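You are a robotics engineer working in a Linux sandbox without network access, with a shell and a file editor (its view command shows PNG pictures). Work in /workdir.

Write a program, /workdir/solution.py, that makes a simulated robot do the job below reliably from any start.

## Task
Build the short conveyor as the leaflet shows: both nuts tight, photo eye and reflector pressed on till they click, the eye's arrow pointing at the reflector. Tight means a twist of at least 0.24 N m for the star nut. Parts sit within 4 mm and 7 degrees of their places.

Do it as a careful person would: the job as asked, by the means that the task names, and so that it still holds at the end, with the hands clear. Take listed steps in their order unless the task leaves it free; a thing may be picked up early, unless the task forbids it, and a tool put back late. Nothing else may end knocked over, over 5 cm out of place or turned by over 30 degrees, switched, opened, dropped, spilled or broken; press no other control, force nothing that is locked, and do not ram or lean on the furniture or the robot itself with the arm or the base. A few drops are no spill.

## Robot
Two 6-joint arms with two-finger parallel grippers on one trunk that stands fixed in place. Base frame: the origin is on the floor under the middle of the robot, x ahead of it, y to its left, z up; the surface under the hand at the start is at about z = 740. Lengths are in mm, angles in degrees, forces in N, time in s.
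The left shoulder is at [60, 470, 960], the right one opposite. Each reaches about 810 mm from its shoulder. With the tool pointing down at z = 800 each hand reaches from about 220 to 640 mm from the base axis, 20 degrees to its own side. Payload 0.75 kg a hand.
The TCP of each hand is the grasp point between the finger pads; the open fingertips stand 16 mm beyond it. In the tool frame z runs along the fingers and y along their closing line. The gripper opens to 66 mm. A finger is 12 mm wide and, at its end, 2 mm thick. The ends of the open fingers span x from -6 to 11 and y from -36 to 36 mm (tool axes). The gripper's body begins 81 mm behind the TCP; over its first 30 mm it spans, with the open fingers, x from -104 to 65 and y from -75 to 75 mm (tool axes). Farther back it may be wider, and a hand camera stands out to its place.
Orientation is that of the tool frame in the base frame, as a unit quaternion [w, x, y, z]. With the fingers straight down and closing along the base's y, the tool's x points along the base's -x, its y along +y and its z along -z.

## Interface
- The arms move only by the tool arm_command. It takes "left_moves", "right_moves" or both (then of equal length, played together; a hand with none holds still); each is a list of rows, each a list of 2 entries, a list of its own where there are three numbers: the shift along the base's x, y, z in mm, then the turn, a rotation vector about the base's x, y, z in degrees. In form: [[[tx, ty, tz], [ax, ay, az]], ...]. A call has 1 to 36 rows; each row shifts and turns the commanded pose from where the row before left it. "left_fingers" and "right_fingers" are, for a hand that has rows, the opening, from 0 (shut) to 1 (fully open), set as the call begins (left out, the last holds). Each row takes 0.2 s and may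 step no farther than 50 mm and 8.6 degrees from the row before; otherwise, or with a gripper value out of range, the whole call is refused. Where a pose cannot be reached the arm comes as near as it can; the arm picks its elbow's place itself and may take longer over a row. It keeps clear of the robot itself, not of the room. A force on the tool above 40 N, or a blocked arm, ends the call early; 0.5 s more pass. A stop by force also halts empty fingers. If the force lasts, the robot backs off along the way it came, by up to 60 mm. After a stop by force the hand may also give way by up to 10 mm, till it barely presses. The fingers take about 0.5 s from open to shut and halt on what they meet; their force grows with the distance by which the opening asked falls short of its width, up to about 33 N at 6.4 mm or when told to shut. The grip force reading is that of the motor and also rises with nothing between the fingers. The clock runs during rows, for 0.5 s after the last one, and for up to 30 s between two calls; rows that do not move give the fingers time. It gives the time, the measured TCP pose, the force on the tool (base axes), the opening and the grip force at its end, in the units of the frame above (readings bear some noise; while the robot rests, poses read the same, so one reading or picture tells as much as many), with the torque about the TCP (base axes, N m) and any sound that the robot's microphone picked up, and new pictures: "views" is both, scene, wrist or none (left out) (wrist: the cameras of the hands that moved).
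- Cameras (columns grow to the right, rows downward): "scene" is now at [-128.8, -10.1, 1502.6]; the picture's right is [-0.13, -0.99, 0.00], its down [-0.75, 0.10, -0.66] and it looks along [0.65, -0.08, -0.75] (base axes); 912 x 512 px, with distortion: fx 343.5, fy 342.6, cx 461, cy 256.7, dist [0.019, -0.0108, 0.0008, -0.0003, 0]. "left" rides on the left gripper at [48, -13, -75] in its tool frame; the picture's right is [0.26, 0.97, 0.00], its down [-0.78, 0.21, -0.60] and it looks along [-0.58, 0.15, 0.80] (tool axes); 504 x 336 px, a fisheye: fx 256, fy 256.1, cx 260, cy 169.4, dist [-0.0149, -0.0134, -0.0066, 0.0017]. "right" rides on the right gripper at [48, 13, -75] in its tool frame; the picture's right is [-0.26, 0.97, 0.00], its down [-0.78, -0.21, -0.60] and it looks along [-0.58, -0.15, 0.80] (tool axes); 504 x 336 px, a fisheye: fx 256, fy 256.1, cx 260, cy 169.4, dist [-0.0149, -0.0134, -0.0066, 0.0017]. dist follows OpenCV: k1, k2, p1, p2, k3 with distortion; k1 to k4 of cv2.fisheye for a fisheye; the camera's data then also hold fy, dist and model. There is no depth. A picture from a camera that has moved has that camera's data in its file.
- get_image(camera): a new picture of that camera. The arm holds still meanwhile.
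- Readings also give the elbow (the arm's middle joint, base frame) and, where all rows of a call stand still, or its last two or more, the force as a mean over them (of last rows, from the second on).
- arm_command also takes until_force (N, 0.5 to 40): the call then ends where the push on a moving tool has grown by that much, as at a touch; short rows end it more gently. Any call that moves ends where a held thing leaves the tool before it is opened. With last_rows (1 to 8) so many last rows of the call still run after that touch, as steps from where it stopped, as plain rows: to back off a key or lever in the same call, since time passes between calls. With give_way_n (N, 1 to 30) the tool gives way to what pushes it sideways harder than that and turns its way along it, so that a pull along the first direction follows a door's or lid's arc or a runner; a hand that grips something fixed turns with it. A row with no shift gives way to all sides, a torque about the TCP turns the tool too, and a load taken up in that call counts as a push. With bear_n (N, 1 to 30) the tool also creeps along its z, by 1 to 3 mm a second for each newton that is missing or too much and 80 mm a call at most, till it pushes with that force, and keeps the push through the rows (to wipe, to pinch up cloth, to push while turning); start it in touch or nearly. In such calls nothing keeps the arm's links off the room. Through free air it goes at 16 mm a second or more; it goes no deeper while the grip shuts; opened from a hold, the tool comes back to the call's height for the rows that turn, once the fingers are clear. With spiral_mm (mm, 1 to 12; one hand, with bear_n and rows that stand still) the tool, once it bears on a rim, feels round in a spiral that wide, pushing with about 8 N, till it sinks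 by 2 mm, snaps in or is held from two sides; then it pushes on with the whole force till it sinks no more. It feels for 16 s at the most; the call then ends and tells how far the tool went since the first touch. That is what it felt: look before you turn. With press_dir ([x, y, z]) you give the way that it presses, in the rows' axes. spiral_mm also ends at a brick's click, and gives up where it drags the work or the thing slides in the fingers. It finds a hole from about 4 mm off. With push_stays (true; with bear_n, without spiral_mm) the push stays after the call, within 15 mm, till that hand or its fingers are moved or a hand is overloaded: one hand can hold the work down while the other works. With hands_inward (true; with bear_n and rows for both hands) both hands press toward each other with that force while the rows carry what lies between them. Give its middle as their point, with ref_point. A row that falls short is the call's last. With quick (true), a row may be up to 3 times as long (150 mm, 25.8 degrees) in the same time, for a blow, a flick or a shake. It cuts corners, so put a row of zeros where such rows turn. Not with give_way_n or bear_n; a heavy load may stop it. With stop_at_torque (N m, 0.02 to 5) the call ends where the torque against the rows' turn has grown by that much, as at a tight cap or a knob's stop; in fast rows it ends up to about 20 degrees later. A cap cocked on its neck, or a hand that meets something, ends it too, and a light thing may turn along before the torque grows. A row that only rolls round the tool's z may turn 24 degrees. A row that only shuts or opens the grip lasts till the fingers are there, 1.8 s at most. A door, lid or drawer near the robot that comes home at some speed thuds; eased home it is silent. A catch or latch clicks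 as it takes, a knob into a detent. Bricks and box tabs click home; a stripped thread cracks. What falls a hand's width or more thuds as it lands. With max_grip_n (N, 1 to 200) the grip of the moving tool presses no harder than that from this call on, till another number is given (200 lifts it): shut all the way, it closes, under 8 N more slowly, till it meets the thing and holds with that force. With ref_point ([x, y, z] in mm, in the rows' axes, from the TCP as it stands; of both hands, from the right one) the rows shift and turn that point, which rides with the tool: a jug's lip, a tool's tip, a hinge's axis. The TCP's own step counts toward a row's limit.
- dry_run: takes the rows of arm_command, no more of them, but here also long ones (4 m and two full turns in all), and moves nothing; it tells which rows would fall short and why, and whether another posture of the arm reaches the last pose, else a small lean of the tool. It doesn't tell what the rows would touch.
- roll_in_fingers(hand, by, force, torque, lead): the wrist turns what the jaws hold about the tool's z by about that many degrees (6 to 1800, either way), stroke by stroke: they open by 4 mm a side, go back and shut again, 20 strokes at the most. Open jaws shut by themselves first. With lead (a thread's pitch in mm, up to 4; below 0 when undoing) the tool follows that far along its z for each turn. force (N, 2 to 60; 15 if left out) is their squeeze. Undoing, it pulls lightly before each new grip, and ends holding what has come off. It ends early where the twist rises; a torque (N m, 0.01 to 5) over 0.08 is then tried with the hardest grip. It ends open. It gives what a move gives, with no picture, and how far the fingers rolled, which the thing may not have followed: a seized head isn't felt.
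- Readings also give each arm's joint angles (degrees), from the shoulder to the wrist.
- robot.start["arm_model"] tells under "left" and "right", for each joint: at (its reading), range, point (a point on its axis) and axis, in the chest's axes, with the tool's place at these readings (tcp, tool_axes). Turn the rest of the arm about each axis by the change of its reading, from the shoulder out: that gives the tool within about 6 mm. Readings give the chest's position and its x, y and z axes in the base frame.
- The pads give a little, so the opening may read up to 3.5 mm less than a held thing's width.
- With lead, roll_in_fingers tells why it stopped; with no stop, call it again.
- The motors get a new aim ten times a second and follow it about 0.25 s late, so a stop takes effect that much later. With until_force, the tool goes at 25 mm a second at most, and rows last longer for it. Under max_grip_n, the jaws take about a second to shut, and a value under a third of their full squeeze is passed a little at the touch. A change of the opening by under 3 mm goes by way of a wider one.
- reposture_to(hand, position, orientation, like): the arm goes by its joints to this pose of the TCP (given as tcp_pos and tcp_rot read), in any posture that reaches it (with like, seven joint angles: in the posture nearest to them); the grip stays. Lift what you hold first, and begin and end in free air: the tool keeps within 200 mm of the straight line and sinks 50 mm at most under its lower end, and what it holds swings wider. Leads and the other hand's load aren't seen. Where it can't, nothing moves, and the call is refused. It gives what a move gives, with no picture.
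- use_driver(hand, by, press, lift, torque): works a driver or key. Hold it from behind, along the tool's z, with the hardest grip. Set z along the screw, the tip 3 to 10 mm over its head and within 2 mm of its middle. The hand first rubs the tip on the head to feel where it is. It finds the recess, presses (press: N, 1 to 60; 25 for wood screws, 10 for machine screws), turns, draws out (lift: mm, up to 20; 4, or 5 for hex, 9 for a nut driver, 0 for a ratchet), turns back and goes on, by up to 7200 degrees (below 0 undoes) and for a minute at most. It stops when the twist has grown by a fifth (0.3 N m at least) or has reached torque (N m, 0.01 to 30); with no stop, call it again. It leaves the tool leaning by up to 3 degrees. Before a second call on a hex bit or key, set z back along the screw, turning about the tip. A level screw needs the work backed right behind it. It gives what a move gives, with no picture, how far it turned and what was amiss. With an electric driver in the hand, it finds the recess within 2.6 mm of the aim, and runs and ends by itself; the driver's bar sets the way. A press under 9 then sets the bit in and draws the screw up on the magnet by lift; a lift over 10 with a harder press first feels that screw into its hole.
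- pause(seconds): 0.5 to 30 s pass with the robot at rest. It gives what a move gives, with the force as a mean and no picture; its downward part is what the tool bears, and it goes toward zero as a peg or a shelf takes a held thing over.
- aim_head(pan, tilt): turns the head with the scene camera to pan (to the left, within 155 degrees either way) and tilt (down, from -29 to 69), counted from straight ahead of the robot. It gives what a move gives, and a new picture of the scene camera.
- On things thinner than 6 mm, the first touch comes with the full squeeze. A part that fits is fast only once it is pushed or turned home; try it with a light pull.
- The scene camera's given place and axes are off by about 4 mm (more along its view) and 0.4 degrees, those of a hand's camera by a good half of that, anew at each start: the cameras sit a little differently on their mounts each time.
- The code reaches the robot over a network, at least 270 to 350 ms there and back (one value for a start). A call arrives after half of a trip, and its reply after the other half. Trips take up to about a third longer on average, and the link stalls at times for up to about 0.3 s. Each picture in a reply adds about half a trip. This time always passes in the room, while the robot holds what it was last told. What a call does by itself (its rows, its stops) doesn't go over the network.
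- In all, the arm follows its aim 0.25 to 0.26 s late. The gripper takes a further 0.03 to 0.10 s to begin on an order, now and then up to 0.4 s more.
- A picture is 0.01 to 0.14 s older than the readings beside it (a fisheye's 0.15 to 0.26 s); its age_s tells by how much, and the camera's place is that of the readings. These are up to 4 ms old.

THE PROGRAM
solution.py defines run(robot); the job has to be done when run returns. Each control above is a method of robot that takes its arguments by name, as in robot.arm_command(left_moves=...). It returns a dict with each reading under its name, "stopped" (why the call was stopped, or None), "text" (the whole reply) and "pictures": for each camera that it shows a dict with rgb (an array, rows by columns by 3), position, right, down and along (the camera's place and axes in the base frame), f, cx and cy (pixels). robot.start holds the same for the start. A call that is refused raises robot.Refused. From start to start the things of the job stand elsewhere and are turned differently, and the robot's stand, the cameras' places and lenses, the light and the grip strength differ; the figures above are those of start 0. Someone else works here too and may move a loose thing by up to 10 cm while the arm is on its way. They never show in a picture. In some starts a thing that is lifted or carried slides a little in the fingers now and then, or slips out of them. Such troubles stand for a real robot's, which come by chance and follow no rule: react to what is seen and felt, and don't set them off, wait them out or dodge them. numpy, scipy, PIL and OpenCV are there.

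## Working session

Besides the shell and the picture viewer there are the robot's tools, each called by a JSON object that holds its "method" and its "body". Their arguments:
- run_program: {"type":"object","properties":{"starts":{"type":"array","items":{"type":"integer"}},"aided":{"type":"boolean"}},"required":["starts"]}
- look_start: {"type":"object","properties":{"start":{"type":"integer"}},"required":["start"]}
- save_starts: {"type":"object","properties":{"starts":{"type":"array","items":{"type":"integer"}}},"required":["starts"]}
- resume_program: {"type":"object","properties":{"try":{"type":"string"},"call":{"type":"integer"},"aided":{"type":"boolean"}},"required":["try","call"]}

Start 0 reads:
time_s: 0.0
left_tcp_pos: [344.2, 83.7, 1021.7]
left_tcp_rot: [-0.005, 0.001, 1.0, 0.006]
left_wrist_force: [0.9, 0.4, -0.3]
left_moment: [-0.04, -0.01, 0.01]
left_gripper_width: 66.0
left_grip_force: 0.0
left_joint angles: [53.7, 25.5, 0.0, 61.4, 0.0, 93.9, 53.6]
left_elbow: [168.2, 325.6, 1205.4]
right_tcp_pos: [365.2, -203.5, 1022.3]
right_tcp_rot: [-0.005, -0.002, 1.0, -0.003]
right_wrist_force: [0.0, -0.4, 0.3]
right_moment: [0.03, 0.04, -0.04]
right_gripper_width: 65.7
right_grip_force: 0.0
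right_joint angles: [41.0, 9.5, 0.0, 85.1, 0.1, 86.1, 40.8]
right_elbow: [140.3, -398.2, 1247.8]
chest position: [0.1, -0.0, 959.9]
chest axes: [[1.0, 0.0004, 0.0], [-0.0004, 1.0, 0.0], [0.0, 0.0, 1.0]]
head pan, tilt: [-7.3, 49.0]
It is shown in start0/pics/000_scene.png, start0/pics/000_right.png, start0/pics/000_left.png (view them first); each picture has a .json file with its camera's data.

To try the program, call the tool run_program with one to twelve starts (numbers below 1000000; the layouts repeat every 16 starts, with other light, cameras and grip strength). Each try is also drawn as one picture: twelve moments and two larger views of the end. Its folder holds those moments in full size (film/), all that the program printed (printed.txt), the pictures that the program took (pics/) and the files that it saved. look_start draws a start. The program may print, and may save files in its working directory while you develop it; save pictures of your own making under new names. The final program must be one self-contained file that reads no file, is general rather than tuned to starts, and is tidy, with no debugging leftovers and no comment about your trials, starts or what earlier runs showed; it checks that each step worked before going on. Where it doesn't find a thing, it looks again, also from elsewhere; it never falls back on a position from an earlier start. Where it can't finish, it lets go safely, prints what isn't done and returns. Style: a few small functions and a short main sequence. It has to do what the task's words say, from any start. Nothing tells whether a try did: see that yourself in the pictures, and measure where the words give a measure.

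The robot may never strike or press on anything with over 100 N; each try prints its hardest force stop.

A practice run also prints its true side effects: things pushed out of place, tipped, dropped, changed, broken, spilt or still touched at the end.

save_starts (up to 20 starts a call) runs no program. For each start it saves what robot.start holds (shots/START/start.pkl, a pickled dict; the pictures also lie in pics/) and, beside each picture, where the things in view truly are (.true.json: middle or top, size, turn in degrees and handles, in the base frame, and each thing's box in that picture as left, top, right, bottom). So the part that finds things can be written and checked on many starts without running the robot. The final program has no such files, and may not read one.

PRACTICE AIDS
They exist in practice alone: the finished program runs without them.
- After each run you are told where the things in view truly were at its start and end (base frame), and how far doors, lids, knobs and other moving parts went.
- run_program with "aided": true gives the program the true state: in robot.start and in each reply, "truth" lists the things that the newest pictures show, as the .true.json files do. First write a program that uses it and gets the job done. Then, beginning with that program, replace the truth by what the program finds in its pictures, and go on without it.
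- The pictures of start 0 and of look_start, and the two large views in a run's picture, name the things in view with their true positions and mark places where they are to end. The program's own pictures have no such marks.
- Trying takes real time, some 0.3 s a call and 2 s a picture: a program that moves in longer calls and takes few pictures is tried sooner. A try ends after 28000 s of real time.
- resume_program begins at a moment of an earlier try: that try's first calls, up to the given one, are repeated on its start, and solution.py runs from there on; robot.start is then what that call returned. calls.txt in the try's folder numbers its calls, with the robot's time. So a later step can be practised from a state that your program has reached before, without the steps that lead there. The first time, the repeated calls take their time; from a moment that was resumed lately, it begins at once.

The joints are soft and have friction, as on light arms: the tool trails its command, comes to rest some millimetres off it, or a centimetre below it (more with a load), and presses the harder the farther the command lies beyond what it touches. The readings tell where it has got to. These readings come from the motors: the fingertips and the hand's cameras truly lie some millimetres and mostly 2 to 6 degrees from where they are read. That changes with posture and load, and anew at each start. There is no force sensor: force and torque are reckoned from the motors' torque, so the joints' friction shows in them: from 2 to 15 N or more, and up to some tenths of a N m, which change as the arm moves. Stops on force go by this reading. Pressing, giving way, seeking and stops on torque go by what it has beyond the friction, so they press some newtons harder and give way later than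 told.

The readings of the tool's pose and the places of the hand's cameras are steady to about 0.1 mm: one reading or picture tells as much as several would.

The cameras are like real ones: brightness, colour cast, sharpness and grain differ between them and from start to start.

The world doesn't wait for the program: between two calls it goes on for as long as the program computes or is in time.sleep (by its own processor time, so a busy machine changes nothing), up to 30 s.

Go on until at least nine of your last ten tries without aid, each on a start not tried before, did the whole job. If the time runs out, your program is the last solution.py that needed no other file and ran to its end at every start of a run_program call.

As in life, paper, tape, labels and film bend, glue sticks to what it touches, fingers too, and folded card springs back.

```bash
cd /workdir; ls -laR . | head -50; cat start0/pics/*.json; nproc; free -g; python3 -V; python3 -c "import cv2, scipy, numpy; print(cv2.__version__, scipy.__version__, numpy.__version__)"
```

```text
.:
total 16
drwxr-xr-x  4 agent agent 4096 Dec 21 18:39 .
drwxr-xr-x 22 root  root  4096 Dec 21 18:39 ..
drwxr-xr-x  2 agent agent 4096 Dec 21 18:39 pics
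drwxr-xr-x  3 agent agent 4096 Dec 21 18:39 start0

./pics:
total 8
drwxr-xr-x 2 agent agent 4096 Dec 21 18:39 .
drwxr-xr-x 4 agent agent 4096 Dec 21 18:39 ..

./start0:
total 12
drwxr-xr-x 3 agent agent 4096 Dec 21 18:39 .
drwxr-xr-x 4 agent agent 4096 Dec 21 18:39 ..
drwxr-xr-x 2 agent agent 4096 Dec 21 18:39 pics

./start0/pics:
total 1084
drwxr-xr-x 2 agent agent   4096 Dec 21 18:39 .
drwxr-xr-x 3 agent agent   4096 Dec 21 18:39 ..
-rw-r--r-- 1 agent agent    272 Jan  1  1970 000_left.json
-rw-r--r-- 1 agent agent 243320 Jan  1  1970 000_left.png
-rw-r--r-- 1 agent agent    275 Jan  1  1970 000_right.json
-rw-r--r-- 1 agent agent 235208 Jan  1  1970 000_right.png
-rw-r--r-- 1 agent agent    275 Jan  1  1970 000_scene.json
-rw-r--r-- 1 agent agent 602494 Jan  1  1970 000_scene.png
{"position": [297.7, 70.3, 1096.2], "right": [-0.2552, 0.9667, 0.0133], "down": [0.7799, 0.1977, 0.5939], "along": [0.5715, 0.162, -0.8045], "f": 256.0, "cx": 260.0, "cy": 169.4, "fy": 256.1, "dist": [-0.0149, -0.0134, -0.0066, 0.0017], "model": "fisheye", "age_s": 0.184}{"position": [317.7, -190.7, 1098.2], "right": [0.2524, 0.9676, -0.007], "down": [0.7817, -0.1997, 0.5908], "along": [0.5703, -0.1546, -0.8067], "f": 256.0, "cx": 260.0, "cy": 169.4, "fy": 256.1, "dist": [-0.0149, -0.0134, -0.0066, 0.0017], "model": "fisheye", "age_s": 0.19}{"position": [-128.8, -10.1, 1502.6], "right": [-0.1275, -0.9918, 0.0], "down": [-0.748, 0.0961, -0.6567], "along": [0.6513, -0.0837, -0.7542], "f": 343.5, "cx": 461.0, "cy": 256.7, "fy": 342.6, "dist": [0.019, -0.0108, 0.0008, -0.0003, 0], "model": "radial", "age_s": 0.036}2
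               total        used        free      shared  buff/cache   available
Mem:               3           0           3           0           0           3
Swap:              0           0           0
Python 3.13.15
4.12.0 1.16.1 2.3.5
```

View /workdir/start0/pics/000_scene.png

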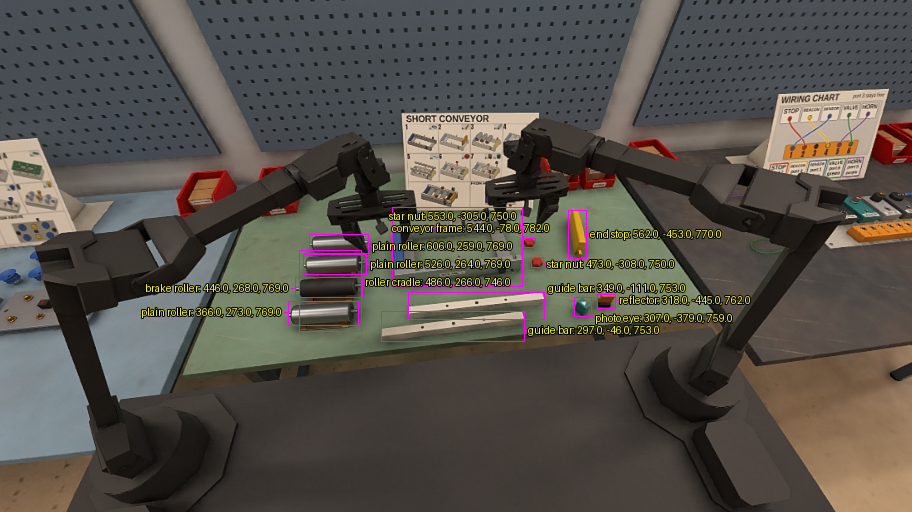

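View /workdir/start0/pics/000_right.png

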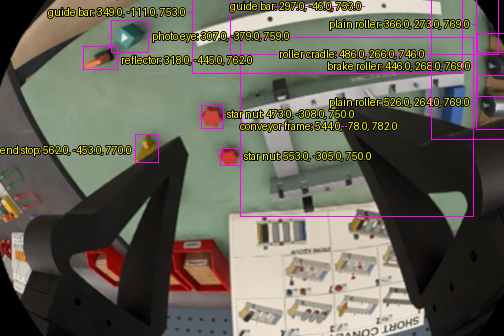

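View /workdir/start0/pics/000_left.png

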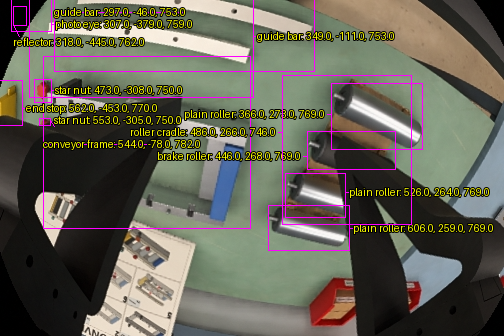

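{"method": "save_starts", "body": {"starts": [0,1,2,3,4,5,6,7,8,9,10,11,12,13,14,15]}}

```text
shots/0: start.pkl, pics/000_scene.true.json, pics/000_right.true.json, pics/000_left.true.json
shots/1: start.pkl, pics/000_scene.true.json, pics/000_right.true.json, pics/000_left.true.json
shots/2: start.pkl, pics/000_scene.true.json, pics/000_right.true.json, pics/000_left.true.json
shots/3: start.pkl, pics/000_scene.true.json, pics/000_right.true.json, pics/000_left.true.json
shots/4: start.pkl, pics/000_scene.true.json, pics/000_right.true.json, pics/000_left.true.json
shots/5: start.pkl, pics/000_scene.true.json, pics/000_right.true.json, pics/000_left.true.json
shots/6: start.pkl, pics/000_scene.true.json, pics/000_right.true.json, pics/000_left.true.json
shots/7: start.pkl, pics/000_scene.true.json, pics/000_right.true.json, pics/000_left.true.json
shots/8: start.pkl, pics/000_scene.true.json, pics/000_right.true.json, pics/000_left.true.json
shots/9: start.pkl, pics/000_scene.true.json, pics/000_right.true.json, pics/000_left.true.json
shots/10: start.pkl, pics/000_scene.true.json, pics/000_right.true.json, pics/000_left.true.json
shots/11: start.pkl, pics/000_scene.true.json, pics/000_right.true.json, pics/000_left.true.json
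shots/12: start.pkl, pics/000_scene.true.json, pics/000_right.true.json, pics/000_left.true.json
shots/13: start.pkl, pics/000_scene.true.json, pics/000_right.true.json, pics/000_left.true.json
shots/14: start.pkl, pics/000_scene.true.json, pics/000_right.true.json, pics/000_left.true.json
shots/15: start.pkl, pics/000_scene.true.json, pics/000_right.true.json, pics/000_left.true.json
```

```bash
cd /workdir; ls -R shots | head -40; ls pics | head; cat shots/0/pics/*scene*.true.json 2>/dev/null || find . -name "*.true.json" | head
```

```text
shots:
0
1
10
11
12
13
14
15
2
3
4
5
6
7
8
9

shots/0:
pics
start.pkl

shots/0/pics:
000_left.json
000_left.png
000_left.true.json
000_right.json
000_right.png
000_right.true.json
000_scene.json
000_scene.png
000_scene.true.json

shots/1:
pics
start.pkl

shots/1/pics:
000_left.json
000_left.png
{"time_s": 0.0, "things": [{"name": "conveyor frame", "centre": [544.0, -78.0, 782.0], "size": [350.0, 232.0, 84.0], "yaw": -88.0, "tilt": 0, "foot_top_z": [740.0, 824.0], "box": [392, 207, 522, 286]}, {"name": "plain roller", "centre": [366.0, 273.0, 769.0], "size": [48.0, 48.0, 170.0], "yaw": -3.0, "tilt": 90, "foot_top_z": [745.0, 793.0], "box": [288, 301, 358, 325]}, {"name": "plain roller", "centre": [526.0, 264.0, 769.0], "size": [48.0, 48.0, 170.0], "yaw": -3.0, "tilt": 90, "foot_top_z": [745.0, 793.0], "box": [303, 254, 366, 274]}, {"name": "plain roller", "centre": [606.0, 259.0, 769.0], "size": [48.0, 48.0, 170.0], "yaw": -3.0, "tilt": 90, "foot_top_z": [745.0, 793.0], "box": [309, 234, 368, 253]}, {"name": "brake roller", "centre": [446.0, 268.0, 769.0], "size": [48.0, 48.0, 170.0], "yaw": -3.0, "tilt": 90, "foot_top_z": [745.0, 793.0], "box": [295, 277, 362, 297]}, {"name": "end stop", "centre": [562.0, -453.0, 770.0], "size": [20.0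, 170.0, 60.0], "yaw": 79.0, "tilt": 0, "foot_top_z": [740.0, 800.0], "box": [568, 210, 586, 258]}, {"name": "guide bar", "centre": [297.0, -46.0, 753.0], "size": [350.0, 20.0, 26.0], "yaw": -89.0, "tilt": 0, "foot_top_z": [740.0, 766.0], "box": [381, 311, 524, 341]}, {"name": "guide bar", "centre": [349.0, -111.0, 753.0], "size": [350.0, 20.0, 26.0], "yaw": 90.0, "tilt": 0, "foot_top_z": [740.0, 766.0], "box": [408, 292, 544, 319]}, {"name": "star nut", "centre": [473.0, -308.0, 750.0], "size": [32.0, 32.0, 20.0], "yaw": -145.0, "tilt": 0, "foot_top_z": [740.0, 760.0], "box": [531, 257, 543, 267]}, {"name": "star nut", "centre": [553.0, -305.0, 750.0], "size": [32.0, 32.0, 20.0], "yaw": -129.0, "tilt": 0, "foot_top_z": [740.0, 760.0], "box": [523, 238, 535, 247]}, {"name": "photo eye", "centre": [307.0, -379.0, 759.0], "size": [28.0, 20.0, 38.0], "yaw": 30.0, "tilt": 0, "foot_top_z": [740.0, 778.0], "box": [574, 297, 591, 316]}, {"name": "reflector", "centre": [318.0, -445.0, 762.0], "size": [34.0, 20.0, 44.0], "yaw": 81.0, "tilt": 0, "foot_top_z": [740.0, 784.0], "box": [597, 294, 615, 308]}, {"name": "roller cradle", "centre": [486.0, 266.0, 746.0], "size": [120.0, 300.0, 12.0], "yaw": -93.0, "tilt": 0, "foot_top_z": [740.0, 752.0], "box": [299, 250, 361, 331]}]}
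```

```bash
cd /workdir; python3 -c "
import pickle, numpy as np
s=pickle.load(open('shots/0/start.pkl','rb'))
for k,v in s.items():
    if k=='pictures':
        for c,p in v.items(): print(c,{a:(b if a!='rgb' else b.shape) for a,b in p.items()})
    else: print(k,repr(v))
"
python3 -c "
import cv2,numpy as np
ims=[cv2.imread(f'shots/{i}/pics/000_scene.png')[80:400,160:760] for i in range(16)]
for k in range(2):
    cv2.imwrite(f'/tmp/m{k}.png',np.vstack([np.hstack(ims[8*k+2*j:8*k+2*j+2]) for j in range(4)]))
im=cv2.imread('shots/0/pics/000_scene.png')[100:360,270:640]
cv2.imwrite('/tmp/a.png',cv2.resize(im,None,fx=4,fy=4,interpolation=cv2.INTER_CUBIC))
"
```

```text
stopped None
text 'time_s: 0.0\nleft_tcp_pos: [344.2, 83.7, 1021.7]\nleft_tcp_rot: [-0.005, 0.001, 1.0, 0.006]\nleft_wrist_force: [0.9, 0.4, -0.3]\nleft_moment: [-0.04, -0.01, 0.01]\nleft_gripper_width: 66.0\nleft_grip_force: 0.0\nleft_joint angles: [53.7, 25.5, 0.0, 61.4, 0.0, 93.9, 53.6]\nleft_elbow: [168.2, 325.6, 1205.4]\nright_tcp_pos: [365.2, -203.5, 1022.3]\nright_tcp_rot: [-0.005, -0.002, 1.0, -0.003]\nright_wrist_force: [0.0, -0.4, 0.3]\nright_moment: [0.03, 0.04, -0.04]\nright_gripper_width: 65.7\nright_grip_force: 0.0\nright_joint angles: [41.0, 9.5, 0.0, 85.1, 0.1, 86.1, 40.8]\nright_elbow: [140.3, -398.2, 1247.8]\nchest position: [0.1, -0.0, 959.9]\nchest axes: [[1.0, 0.0004, 0.0], [-0.0004, 1.0, 0.0], [0.0, 0.0, 1.0]]\nhead pan, tilt: [-7.3, 49.0]'
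time_s 0.0
left_tcp_pos [344.2, 83.7, 1021.7]
left_tcp_rot [-0.005, 0.001, 1.0, 0.006]
left_wrist_force [0.9, 0.4, -0.3]
left_moment [-0.04, -0.01, 0.01]
left_gripper_width 66.0
left_grip_force 0.0
left_joint angles [53.7, 25.5, 0.0, 61.4, 0.0, 93.9, 53.6]
left_elbow [168.2, 325.6, 1205.4]
right_tcp_pos [365.2, -203.5, 1022.3]
right_tcp_rot [-0.005, -0.002, 1.0, -0.003]
right_wrist_force [0.0, -0.4, 0.3]
right_moment [0.03, 0.04, -0.04]
right_gripper_width 65.7
right_grip_force 0.0
right_joint angles [41.0, 9.5, 0.0, 85.1, 0.1, 86.1, 40.8]
right_elbow [140.3, -398.2, 1247.8]
chest position [0.1, -0.0, 959.9]
chest axes [[1.0, 0.0004, 0.0], [-0.0004, 1.0, 0.0], [0.0, 0.0, 1.0]]
head pan, tilt [-7.3, 49.0]
scene {'position': array([-128.8,  -10.1, 1502.6]), 'right': array([-0.1275, -0.9918,  0.    ]), 'down': array([-0.748 ,  0.0961, -0.6567]), 'along': array([ 0.6513, -0.0837, -0.7542]), 'f': 343.5, 'cx': 461.0, 'cy': 256.7, 'fy': 342.6, 'dist': array([ 0.019 , -0.0108,  0.0008, -0.0003,  0.    ]), 'model': 'radial', 'age_s': 0.036, 'rgb': (512, 912, 3)}
right {'position': array([ 317.7, -190.7, 1098.2]), 'right': array([ 0.2524,  0.9676, -0.007 ]), 'down': array([ 0.7817, -0.1997,  0.5908]), 'along': array([ 0.5703, -0.1546, -0.8067]), 'f': 256.0, 'cx': 260.0, 'cy': 169.4, 'fy': 256.1, 'dist': array([-0.0149, -0.0134, -0.0066,  0.0017]), 'model': 'fisheye', 'age_s': 0.19, 'rgb': (336, 504, 3)}
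left {'position': array([ 297.7,   70.3, 1096.2]), 'right': array([-0.2552,  0.9667,  0.0133]), 'down': array([0.7799, 0.1977, 0.5939]), 'along': array([ 0.5715,  0.162 , -0.8045]), 'f': 256.0, 'cx': 260.0, 'cy': 169.4, 'fy': 256.1, 'dist': array([-0.0149, -0.0134, -0.0066,  0.0017]), 'model': 'fisheye', 'age_s': 0.184, 'rgb': (336, 504, 3)}
arm_model {'left': {'at': [53.68, 25.51, 0.0, 61.39, 0.02, 93.93, 53.56], 'range': [[-175.0, 175.0], [-104.0, 70.0], [0.0, 0.0], [2.0, 178.0], [-175.0, 175.0], [-105.0, 126.0], [-175.0, 175.0]], 'point': [[60.0, 470.0, -48.1], [60.0, 470.0, 0.0], [60.0, 470.0, 0.0], [168.4, 322.6, 245.1], [286.6, 161.7, 255.9], [345.8, 81.2, 261.3], [344.9, 82.4, 156.6]], 'axis': [[0.0, 0.0, -1.0], [0.8057, 0.5923, 0.0], [0.0, 0.0, 0.0], [0.8057, 0.5923, 0.0], [-0.5914, 0.8045, -0.0541], [0.8057, 0.5923, -0.0003], [0.0088, -0.0114, 0.9999]], 'slides': [False, False, False, False, False, False, False], 'tcp': [344.1, 83.5, 61.6], 'tool_axes': [[-1.0, 0.0013, 0.008], [0.0014, 0.9999, 0.0114], [-0.008, 0.0114, -0.9999]]}, 'right': {'at': [41.05, 9.5, 0.0, 85.1, 0.14, 86.07, 40.84], 'range': [[-175.0, 175.0], [-104.0, 70.0], [0.0, 0.0], [2.0, 178.0], [-175.0, 175.0], [-105.0, 126.0], [-175.0, 175.0]], 'point': [[60.0, -470.0, -48.0], [60.0, -470.0, 0.0], [60.0, -470.0, 0.0], [141.6, -398.9, 286.1], [292.0, -268.0, 270.0], [367.1, -202.6, 262.0], [366.0, -203.2, 157.3]], 'axis': [[0.0, 0.0, 1.0], [-0.6567, 0.7541, 0.0], [0.0, 0.0, 0.0], [-0.6567, 0.7541, 0.0], [0.7517, 0.6546, -0.0802], [-0.6565, 0.7543, 0.0025], [-0.0105, -0.0058, -0.9999]], 'slides': [False, False, False, False, False, False, False], 'tcp': [365.1, -203.7, 62.3], 'tool_axes': [[-1.0, -0.0027, 0.0097], [-0.0028, 1.0, -0.0057], [-0.0097, -0.0058, -0.9999]]}}
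```

View /tmp/a.png

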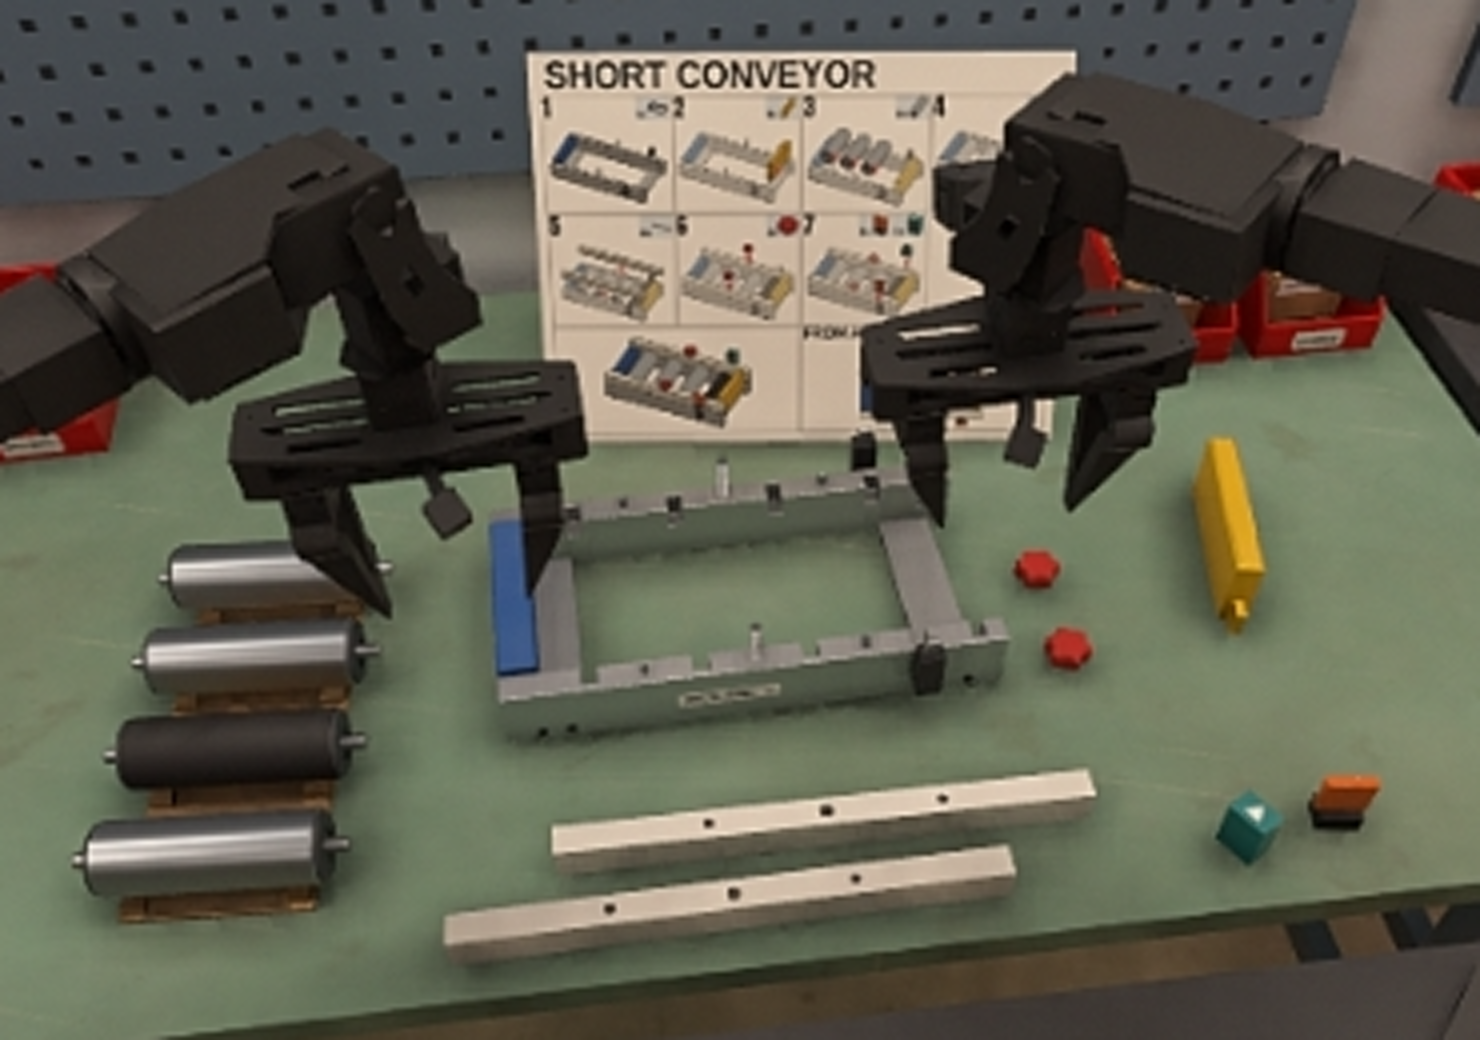

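View /tmp/m0.png

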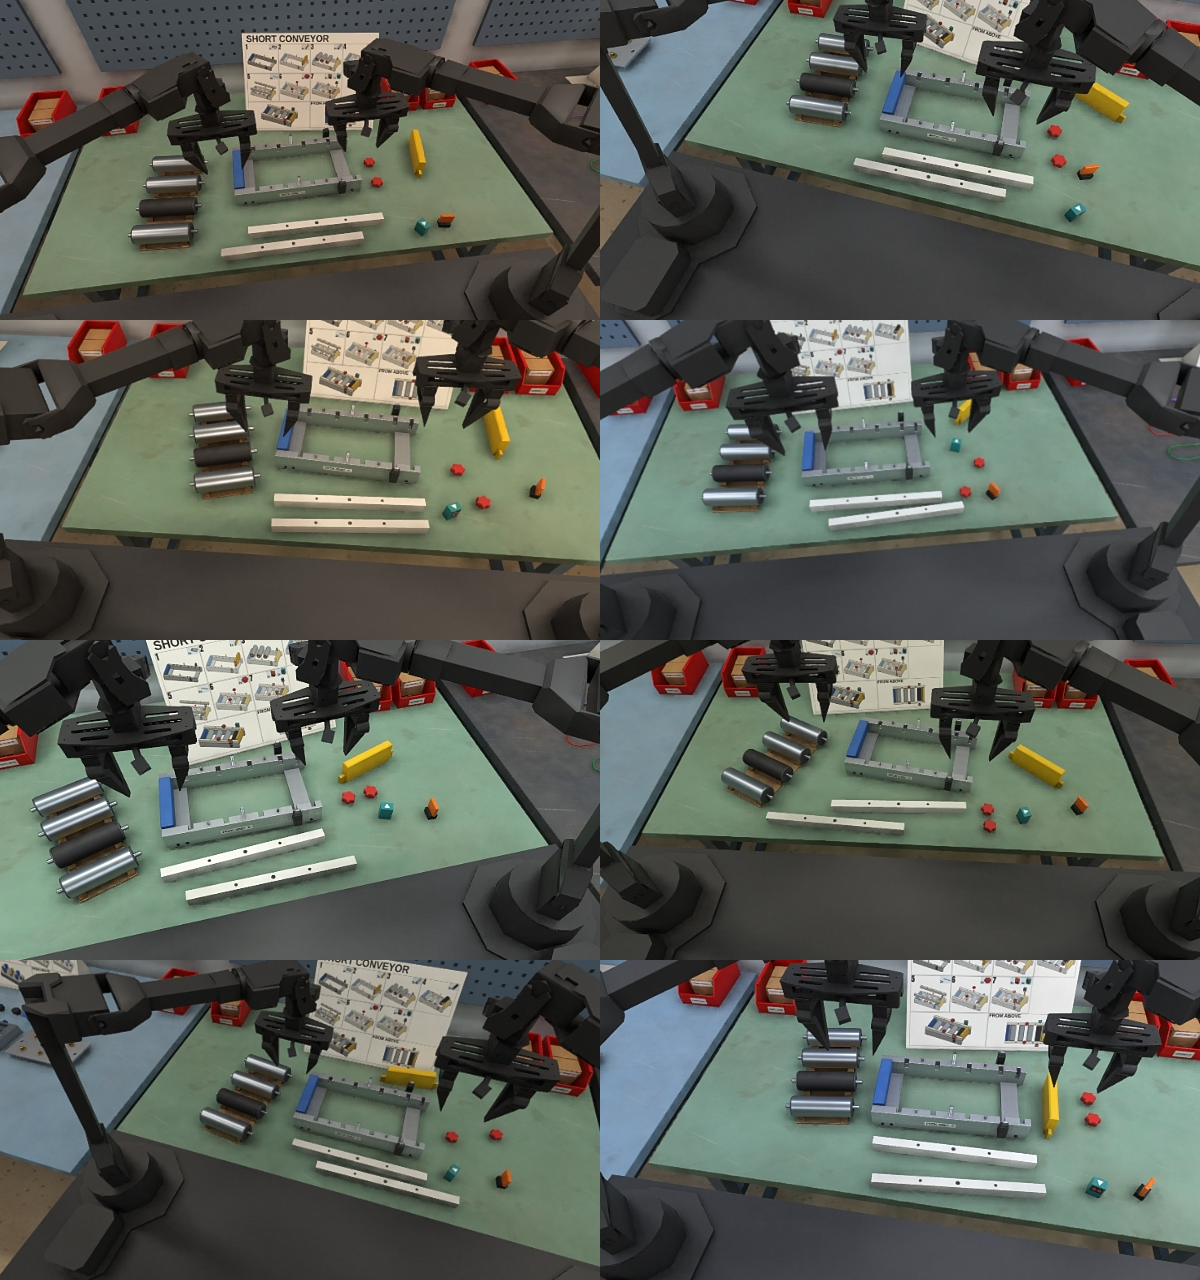

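View /tmp/m1.png

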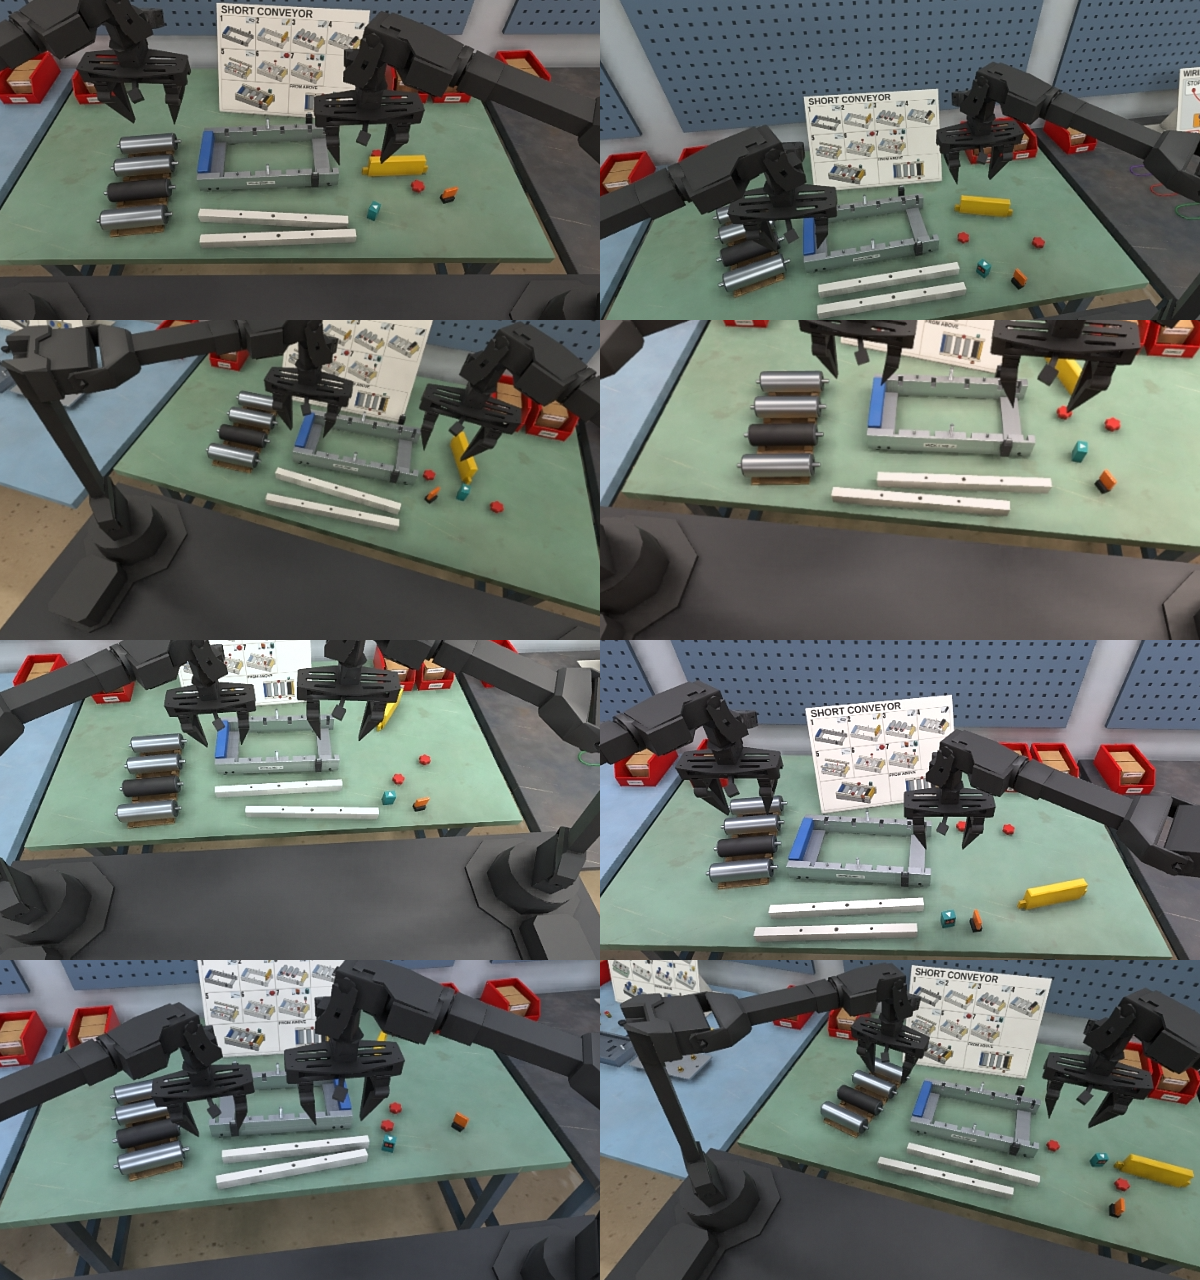

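```bash
cd /workdir; python3 -c "
import json,pickle
for i in range(16):
    t=json.load(open(f'shots/{i}/pics/000_scene.true.json'))['things']
    s=pickle.load(open(f'shots/{i}/start.pkl','rb'))
    print('START',i, 'cam',s['pictures']['scene']['position'],s['head pan, tilt'],'f',s['pictures']['scene']['f'],s['pictures']['left']['f'],s['pictures']['right']['f'],'chest',s['chest position'],'L',s['left_tcp_pos'],'R',s['right_tcp_pos'], s['arm_model']['left']['point'][0])
    print('   '+' | '.join(f\"{x['name'][:9]} {x['centre'][0]:.0f},{x['centre'][1]:.0f},{x['centre'][2]:.0f} y{x['yaw']:.0f}\" for x in t))
    print('   ',set((x['name'],tuple(x['size'])) for x in t) if i<2 else hash(frozenset((x['name'],tuple(x['size'])) for x in t)))
"
```

```text
START 0 cam [-128.8  -10.1 1502.6] [-7.3, 49.0] f 343.5 256.0 256.0 chest [0.1, -0.0, 959.9] L [344.2, 83.7, 1021.7] R [365.2, -203.5, 1022.3] [60.0, 470.0, -48.1]
   conveyor  544,-78,782 y-88 | plain rol 366,273,769 y-3 | plain rol 526,264,769 y-3 | plain rol 606,259,769 y-3 | brake rol 446,268,769 y-3 | end stop 562,-453,770 y79 | guide bar 297,-46,753 y-89 | guide bar 349,-111,753 y90 | star nut 473,-308,750 y-145 | star nut 553,-305,750 y-129 | photo eye 307,-379,759 y30 | reflector 318,-445,762 y81 | roller cr 486,266,746 y-93
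    {('end stop', (20.0, 170.0, 60.0)), ('star nut', (32.0, 32.0, 20.0)), ('brake roller', (48.0, 48.0, 170.0)), ('plain roller', (48.0, 48.0, 170.0)), ('photo eye', (28.0, 20.0, 38.0)), ('conveyor frame', (350.0, 232.0, 84.0)), ('guide bar', (350.0, 20.0, 26.0)), ('roller cradle', (120.0, 300.0, 12.0)), ('reflector', (34.0, 20.0, 44.0))}
START 1 cam [-141.4   18.6 1489.5] [15.8, 59.2] f 376.6 256.0 256.0 chest [0.0, 0.1, 960.2] L [372.1, 190.6, 1006.4] R [283.3, -60.7, 1054.5] [60.0, 470.0, -48.0]
   conveyor  512,47,782 y-88 | plain rol 425,383,769 y4 | plain rol 584,396,769 y4 | plain rol 664,402,769 y4 | brake rol 504,390,769 y4 | end stop 653,-296,770 y148 | guide bar 302,69,753 y-88 | guide bar 351,14,753 y-88 | star nut 436,-217,750 y-5 | star nut 525,-202,750 y-173 | photo eye 304,-257,759 y-46 | reflector 418,-281,762 y-67 | roller cr 544,393,746 y-86
    {('end stop', (20.0, 170.0, 60.0)), ('star nut', (32.0, 32.0, 20.0)), ('brake roller', (48.0, 48.0, 170.0)), ('plain roller', (48.0, 48.0, 170.0)), ('photo eye', (28.0, 20.0, 38.0)), ('conveyor frame', (350.0, 232.0, 84.0)), ('guide bar', (350.0, 20.0, 26.0)), ('roller cradle', (120.0, 300.0, 12.0)), ('reflector', (34.0, 20.0, 44.0))}
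START 2 cam [-134.9    4.8 1493.9] [3.9, 55.5] f 381.4 256.0 256.0 chest [0.0, 0.0, 960.1] L [341.4, 92.9, 1013.1] R [360.2, -212.8, 1040.8] [60.0, 470.0, -48.0]
   conveyor  543,-73,782 y-95 | plain rol 399,222,769 y14 | plain rol 554,260,769 y14 | plain rol 632,279,769 y14 | brake rol 477,241,769 y14 | end stop 616,-459,770 y89 | guide bar 301,-76,753 y-87 | guide bar 364,-75,753 y-88 | star nut 482,-345,750 y-123 | star nut 387,-388,750 y-104 | photo eye 353,-309,759 y-64 | reflector 430,-522,762 y-19 | roller cr 515,250,746 y-76
    3561108808915859488
START 3 cam [-134.8   -7.  1494.4] [-5.6, 55.2] f 332.1 256.0 256.0 chest [-0.1, 0.0, 959.9] L [262.3, 124.8, 1094.6] R [324.1, -143.0, 1042.1] [60.0, 470.0, -48.1]
   conveyor  527,35,782 y-89 | plain rol 400,388,769 y-4 | plain rol 560,377,769 y-4 | plain rol 640,372,769 y-4 | brake rol 480,383,769 y-4 | end stop 696,-314,770 y-136 | guide bar 309,-37,753 y-87 | guide bar 360,14,753 y-91 | star nut 368,-229,750 y88 | star nut 466,-290,750 y-156 | photo eye 535,-234,759 y68 | reflector 357,-302,762 y29
    7240668684162898115
START 4 cam [-134.2  -17.5 1497.1] [-13.5, 53.0] f 409.6 256.0 256.0 chest [-0.1, -0.0, 959.9] L [275.0, 94.0, 1088.7] R [313.1, -165.4, 1052.5] [60.0, 470.0, -48.1]
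   conveyor  494,-22,782 y-90 | plain rol 360,280,769 y20 | plain rol 510,333,769 y20 | plain rol 586,360,769 y20 | brake rol 435,307,769 y20 | end stop 532,-348,770 y21 | guide bar 268,-59,753 y-90 | guide bar 341,-12,753 y-86 | star nut 443,-274,750 y67 | star nut 448,-331,750 y-24 | photo eye 381,-343,759 y70 | reflector 360,-448,762 y-3
    7240668684162898115
START 5 cam [-136.9    3.6 1491.6] [3.0, 57.4] f 340.1 256.0 256.0 chest [-0.1, -0.2, 960.0] L [361.8, 209.6, 1058.7] R [275.9, -90.3, 1063.7] [60.0, 470.0, -48.0]
   conveyor  544,3,782 y-99 | plain rol 402,440,769 y-26 | plain rol 546,369,769 y-26 | plain rol 618,334,769 y-26 | brake rol 474,404,769 y-26 | end stop 512,-344,770 y-41 | guide bar 305,191,753 y87 | guide bar 364,34,753 y92 | star nut 317,-200,750 y-91 | star nut 368,-199,750 y171 | photo eye 350,-288,759 y16 | reflector 386,-437,762 y-155 | roller cr 510,387,746 y-116
    3561108808915859488
START 6 cam [-138.3   21.2 1493.6] [17.1, 55.9] f 329.1 256.0 256.0 chest [-0.1, 0.0, 960.2] L [368.3, 199.1, 997.5] R [260.3, -128.3, 1093.9] [60.0, 470.0, -48.0]
   conveyor  470,30,782 y-90 | plain rol 317,381,769 y-8 | plain rol 476,357,769 y-8 | plain rol 555,346,769 y-8 | brake rol 396,369,769 y-8 | end stop 642,-82,770 y-174 | guide bar 273,-68,753 y91 | guide bar 317,11,753 y-90 | star nut 469,-221,750 y-160 | star nut 512,-335,750 y-105 | photo eye 350,-224,759 y155 | reflector 368,-348,762 y6 | roller cr 436,363,746 y-98
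    3561108808915859488
START 7 cam [-133.7   11.9 1496.3] [9.3, 53.6] f 416.5 256.0 256.0 chest [-0.1, 0.2, 960.3] L [316.4, 160.7, 1101.4] R [373.3, -189.0, 1022.2] [60.0, 470.0, -48.0]
   conveyor  542,4,782 y-87 | plain rol 454,292,769 y8 | plain rol 612,315,769 y8 | plain rol 691,326,769 y8 | brake rol 533,303,769 y8 | end stop 551,-223,770 y-91 | guide bar 306,-33,753 y-84 | guide bar 388,-16,753 y-89 | star nut 597,-318,750 y123 | star nut 532,-323,750 y113 | photo eye 347,-310,759 y-107 | reflector 359,-405,762 y-35
    7240668684162898115
START 8 cam [-1.3e+02 -1.0e-01  1.5e+03] [-0.1, 50.8] f 376.8 256.0 256.0 chest [0.1, -0.1, 960.1] L [340.8, 243.2, 1092.4] R [274.1, -94.9, 1066.1] [60.0, 470.0, -48.1]
   conveyor  547,82,782 y-87 | plain rol 351,382,769 y7 | plain rol 510,400,769 y7 | plain rol 590,409,769 y7 | brake rol 431,391,769 y7 | end stop 507,-248,770 y-178 | guide bar 303,48,753 y-88 | guide bar 356,63,753 y-94 | star nut 560,-210,750 y127 | star nut 452,-298,750 y-86 | photo eye 373,-176,759 y150 | reflector 420,-366,762 y-73 | roller cr 471,395,746 y-83
    3561108808915859488
START 9 cam [-122.9  -14.8 1514.4] [-10.0, 40.8] f 347.8 256.0 256.0 chest [-0.0, 0.0, 960.0] L [273.5, 96.7, 1057.1] R [366.7, -248.8, 1076.6] [60.0, 470.0, -48.0]
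   conveyor  529,-42,782 y-88 | plain rol 439,249,769 y15 | plain rol 593,292,769 y15 | plain rol 671,313,769 y15 | brake rol 516,270,769 y15 | end stop 559,-389,770 y163 | guide bar 314,-76,753 y-90 | guide bar 371,-78,753 y-89 | star nut 467,-297,750 y-167 | star nut 415,-495,750 y-130 | photo eye 357,-314,759 y-148 | reflector 311,-389,762 y20
    7240668684162898115
START 10 cam [-139.1   22.3 1493. ] [18.2, 56.2] f 328.6 256.0 256.0 chest [0.1, -0.1, 960.0] L [315.8, 160.7, 1039.3] R [339.7, -100.9, 1041.9] [60.0, 470.0, -48.0]
   conveyor  551,73,782 y-86 | plain rol 396,405,769 y3 | plain rol 555,414,769 y3 | plain rol 635,418,769 y3 | brake rol 476,409,769 y3 | end stop 603,-225,770 y108 | guide bar 311,89,753 y-85 | guide bar 381,94,753 y-92 | star nut 516,-143,750 y83 | star nut 464,-325,750 y-85 | photo eye 479,-236,759 y-6 | reflector 443,-158,762 y144 | roller cr 516,412,746 y-87
    3561108808915859488
START 11 cam [-138.6    7.3 1490.1] [6.1, 58.6] f 426.9 256.0 256.0 chest [0.3, -0.1, 960.1] L [331.6, 124.4, 1044.3] R [262.2, -123.8, 1087.4] [60.0, 470.0, -48.0]
   conveyor  521,-28,782 y-87 | plain rol 340,313,769 y7 | plain rol 499,332,769 y7 | plain rol 579,342,769 y7 | brake rol 420,322,769 y7 | end stop 696,-294,770 y113 | guide bar 294,18,753 y-89 | guide bar 348,-66,753 y-86 | star nut 563,-288,750 y-19 | star nut 538,-391,750 y-34 | photo eye 449,-308,759 y-6 | reflector 375,-352,762 y28 | roller cr 459,327,746 y-83
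    3561108808915859488
START 12 cam [-138.8   -4.  1489.4] [-3.4, 59.2] f 323.6 256.0 256.0 chest [0.1, 0.2, 960.1] L [330.9, 126.3, 1024.7] R [272.6, -98.9, 1085.0] [60.0, 470.0, -48.0]
   conveyor  550,26,782 y-91 | plain rol 331,368,769 y3 | plain rol 491,377,769 y3 | plain rol 570,381,769 y3 | brake rol 411,372,769 y3 | end stop 676,-338,770 y57 | guide bar 310,-59,753 y86 | guide bar 394,26,753 y-90 | star nut 406,-312,750 y-64 | star nut 471,-404,750 y21 | photo eye 339,-270,759 y92 | reflector 314,-351,762 y100 | roller cr 451,375,746 y-87
    3561108808915859488
START 13 cam [-124.1    2.  1509.5] [1.4, 44.1] f 371.4 256.0 256.0 chest [-0.0, 0.2, 960.1] L [354.9, 280.0, 1067.0] R [346.6, -70.8, 996.8] [60.0, 470.0, -48.0]
   conveyor  524,110,782 y-93 | plain rol 444,402,769 y8 | plain rol 602,425,769 y8 | plain rol 681,437,769 y8 | brake rol 523,413,769 y8 | end stop 392,-347,770 y-166 | guide bar 291,147,753 y93 | guide bar 352,132,753 y-85 | star nut 625,-158,750 y-126 | star nut 616,-286,750 y131 | photo eye 326,-97,759 y-76 | reflector 320,-160,762 y-170 | roller cr 562,419,746 y-82
    3561108808915859488
START 14 cam [-129.4  -10.5 1502. ] [-7.7, 49.4] f 400.7 256.0 256.0 chest [0.1, 0.1, 960.1] L [344.6, 81.7, 999.1] R [265.6, -116.0, 1085.2] [60.0, 470.0, -48.0]
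   conveyor  624,-51,782 y88 | plain rol 472,258,769 y11 | plain rol 629,289,769 y11 | plain rol 708,305,769 y11 | brake rol 551,273,769 y11 | end stop 790,-355,770 y62 | guide bar 412,-62,753 y-84 | guide bar 467,-76,753 y-90 | star nut 514,-311,750 y-115 | star nut 572,-349,750 y81 | photo eye 451,-297,759 y-116 | reflector 496,-492,762 y-144 | roller cr 590,281,746 y-79
    3561108808915859488
START 15 cam [-135.1   21.4 1497.3] [16.6, 52.9] f 326.8 256.0 256.0 chest [-0.0, -0.0, 960.0] L [368.4, 197.7, 1019.0] R [319.8, -152.6, 1053.0] [60.0, 470.0, -48.0]
   conveyor  534,-6,782 y-89 | plain rol 413,359,769 y-13 | plain rol 569,322,769 y-13 | plain rol 647,304,769 y-13 | brake rol 491,341,769 y-13 | end stop 477,-475,770 y176 | guide bar 309,40,753 y-89 | guide bar 370,-21,753 y-91 | star nut 497,-230,750 y112 | star nut 421,-400,750 y51 | photo eye 479,-346,759 y-71 | reflector 343,-380,762 y177 | roller cr 530,331,746 y-103
    3561108808915859488
```

{"method": "look_start", "body": {"start": 14}}

```text
time_s: 0.0
left_tcp_pos: [344.6, 81.7, 999.1]
left_tcp_rot: [-0.004, 0.001, 1.0, 0.005]
left_wrist_force: [-0.7, -0.1, 0.1]
left_moment: [-0.05, -0.02, -0.04]
left_gripper_width: 66.0
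left_grip_force: 0.1
left_joint angles: [53.7, 25.8, 0.0, 65.2, 0.1, 89.7, 53.6]
left_elbow: [170.5, 322.5, 1208.2]
right_tcp_pos: [265.6, -116.0, 1085.2]
right_tcp_rot: [-0.002, 0.0, 1.0, -0.005]
right_wrist_force: [0.5, 0.5, 0.5]
right_moment: [0.02, -0.08, -0.01]
right_gripper_width: 66.2
right_grip_force: 0.1
right_joint angles: [59.9, 10.8, 0.0, 71.3, -0.1, 98.5, 59.8]
right_elbow: [118.2, -372.6, 1245.5]
chest position: [0.1, 0.1, 960.1]
chest axes: [[1.0, 0.0, 0.0], [0.0, 1.0, 0.0], [0.0, 0.0, 1.0]]
head pan, tilt: [-7.7, 49.4]
pictures: runs/002_start14/pics/000_scene.png, runs/002_start14/pics/000_right.png, runs/002_start14/pics/000_left.png
```

View /workdir/runs/002_start14/pics/000_scene.png

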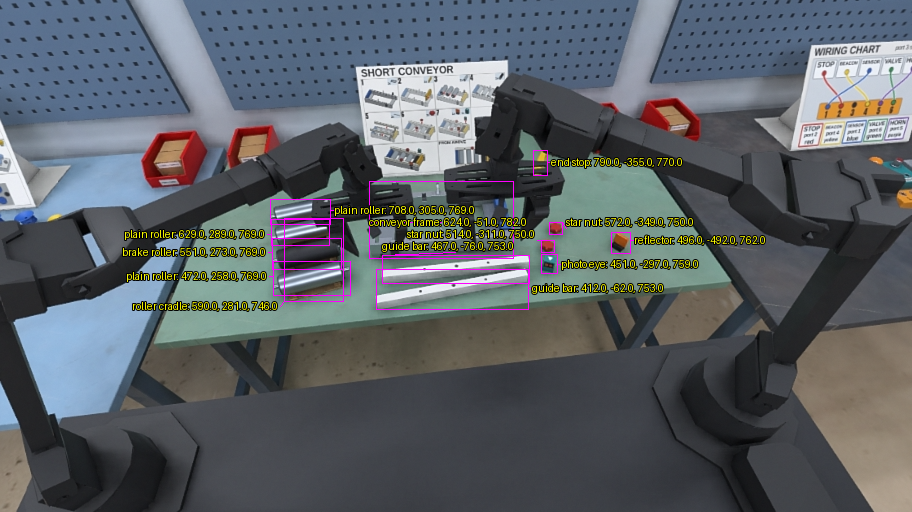

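```bash
cd /workdir; python3 -c "
import cv2,numpy as np
im=cv2.imread('shots/14/pics/000_scene.png')[40:330,230:680]
cv2.imwrite('/tmp/a.png',cv2.resize(im,None,fx=3.5,fy=3.5,interpolation=cv2.INTER_CUBIC))
im=cv2.imread('shots/8/pics/000_scene.png')[70:340,230:640]
cv2.imwrite('/tmp/b.png',cv2.resize(im,None,fx=3.8,fy=3.8,interpolation=cv2.INTER_CUBIC))
"
```

```text
(no output)
```

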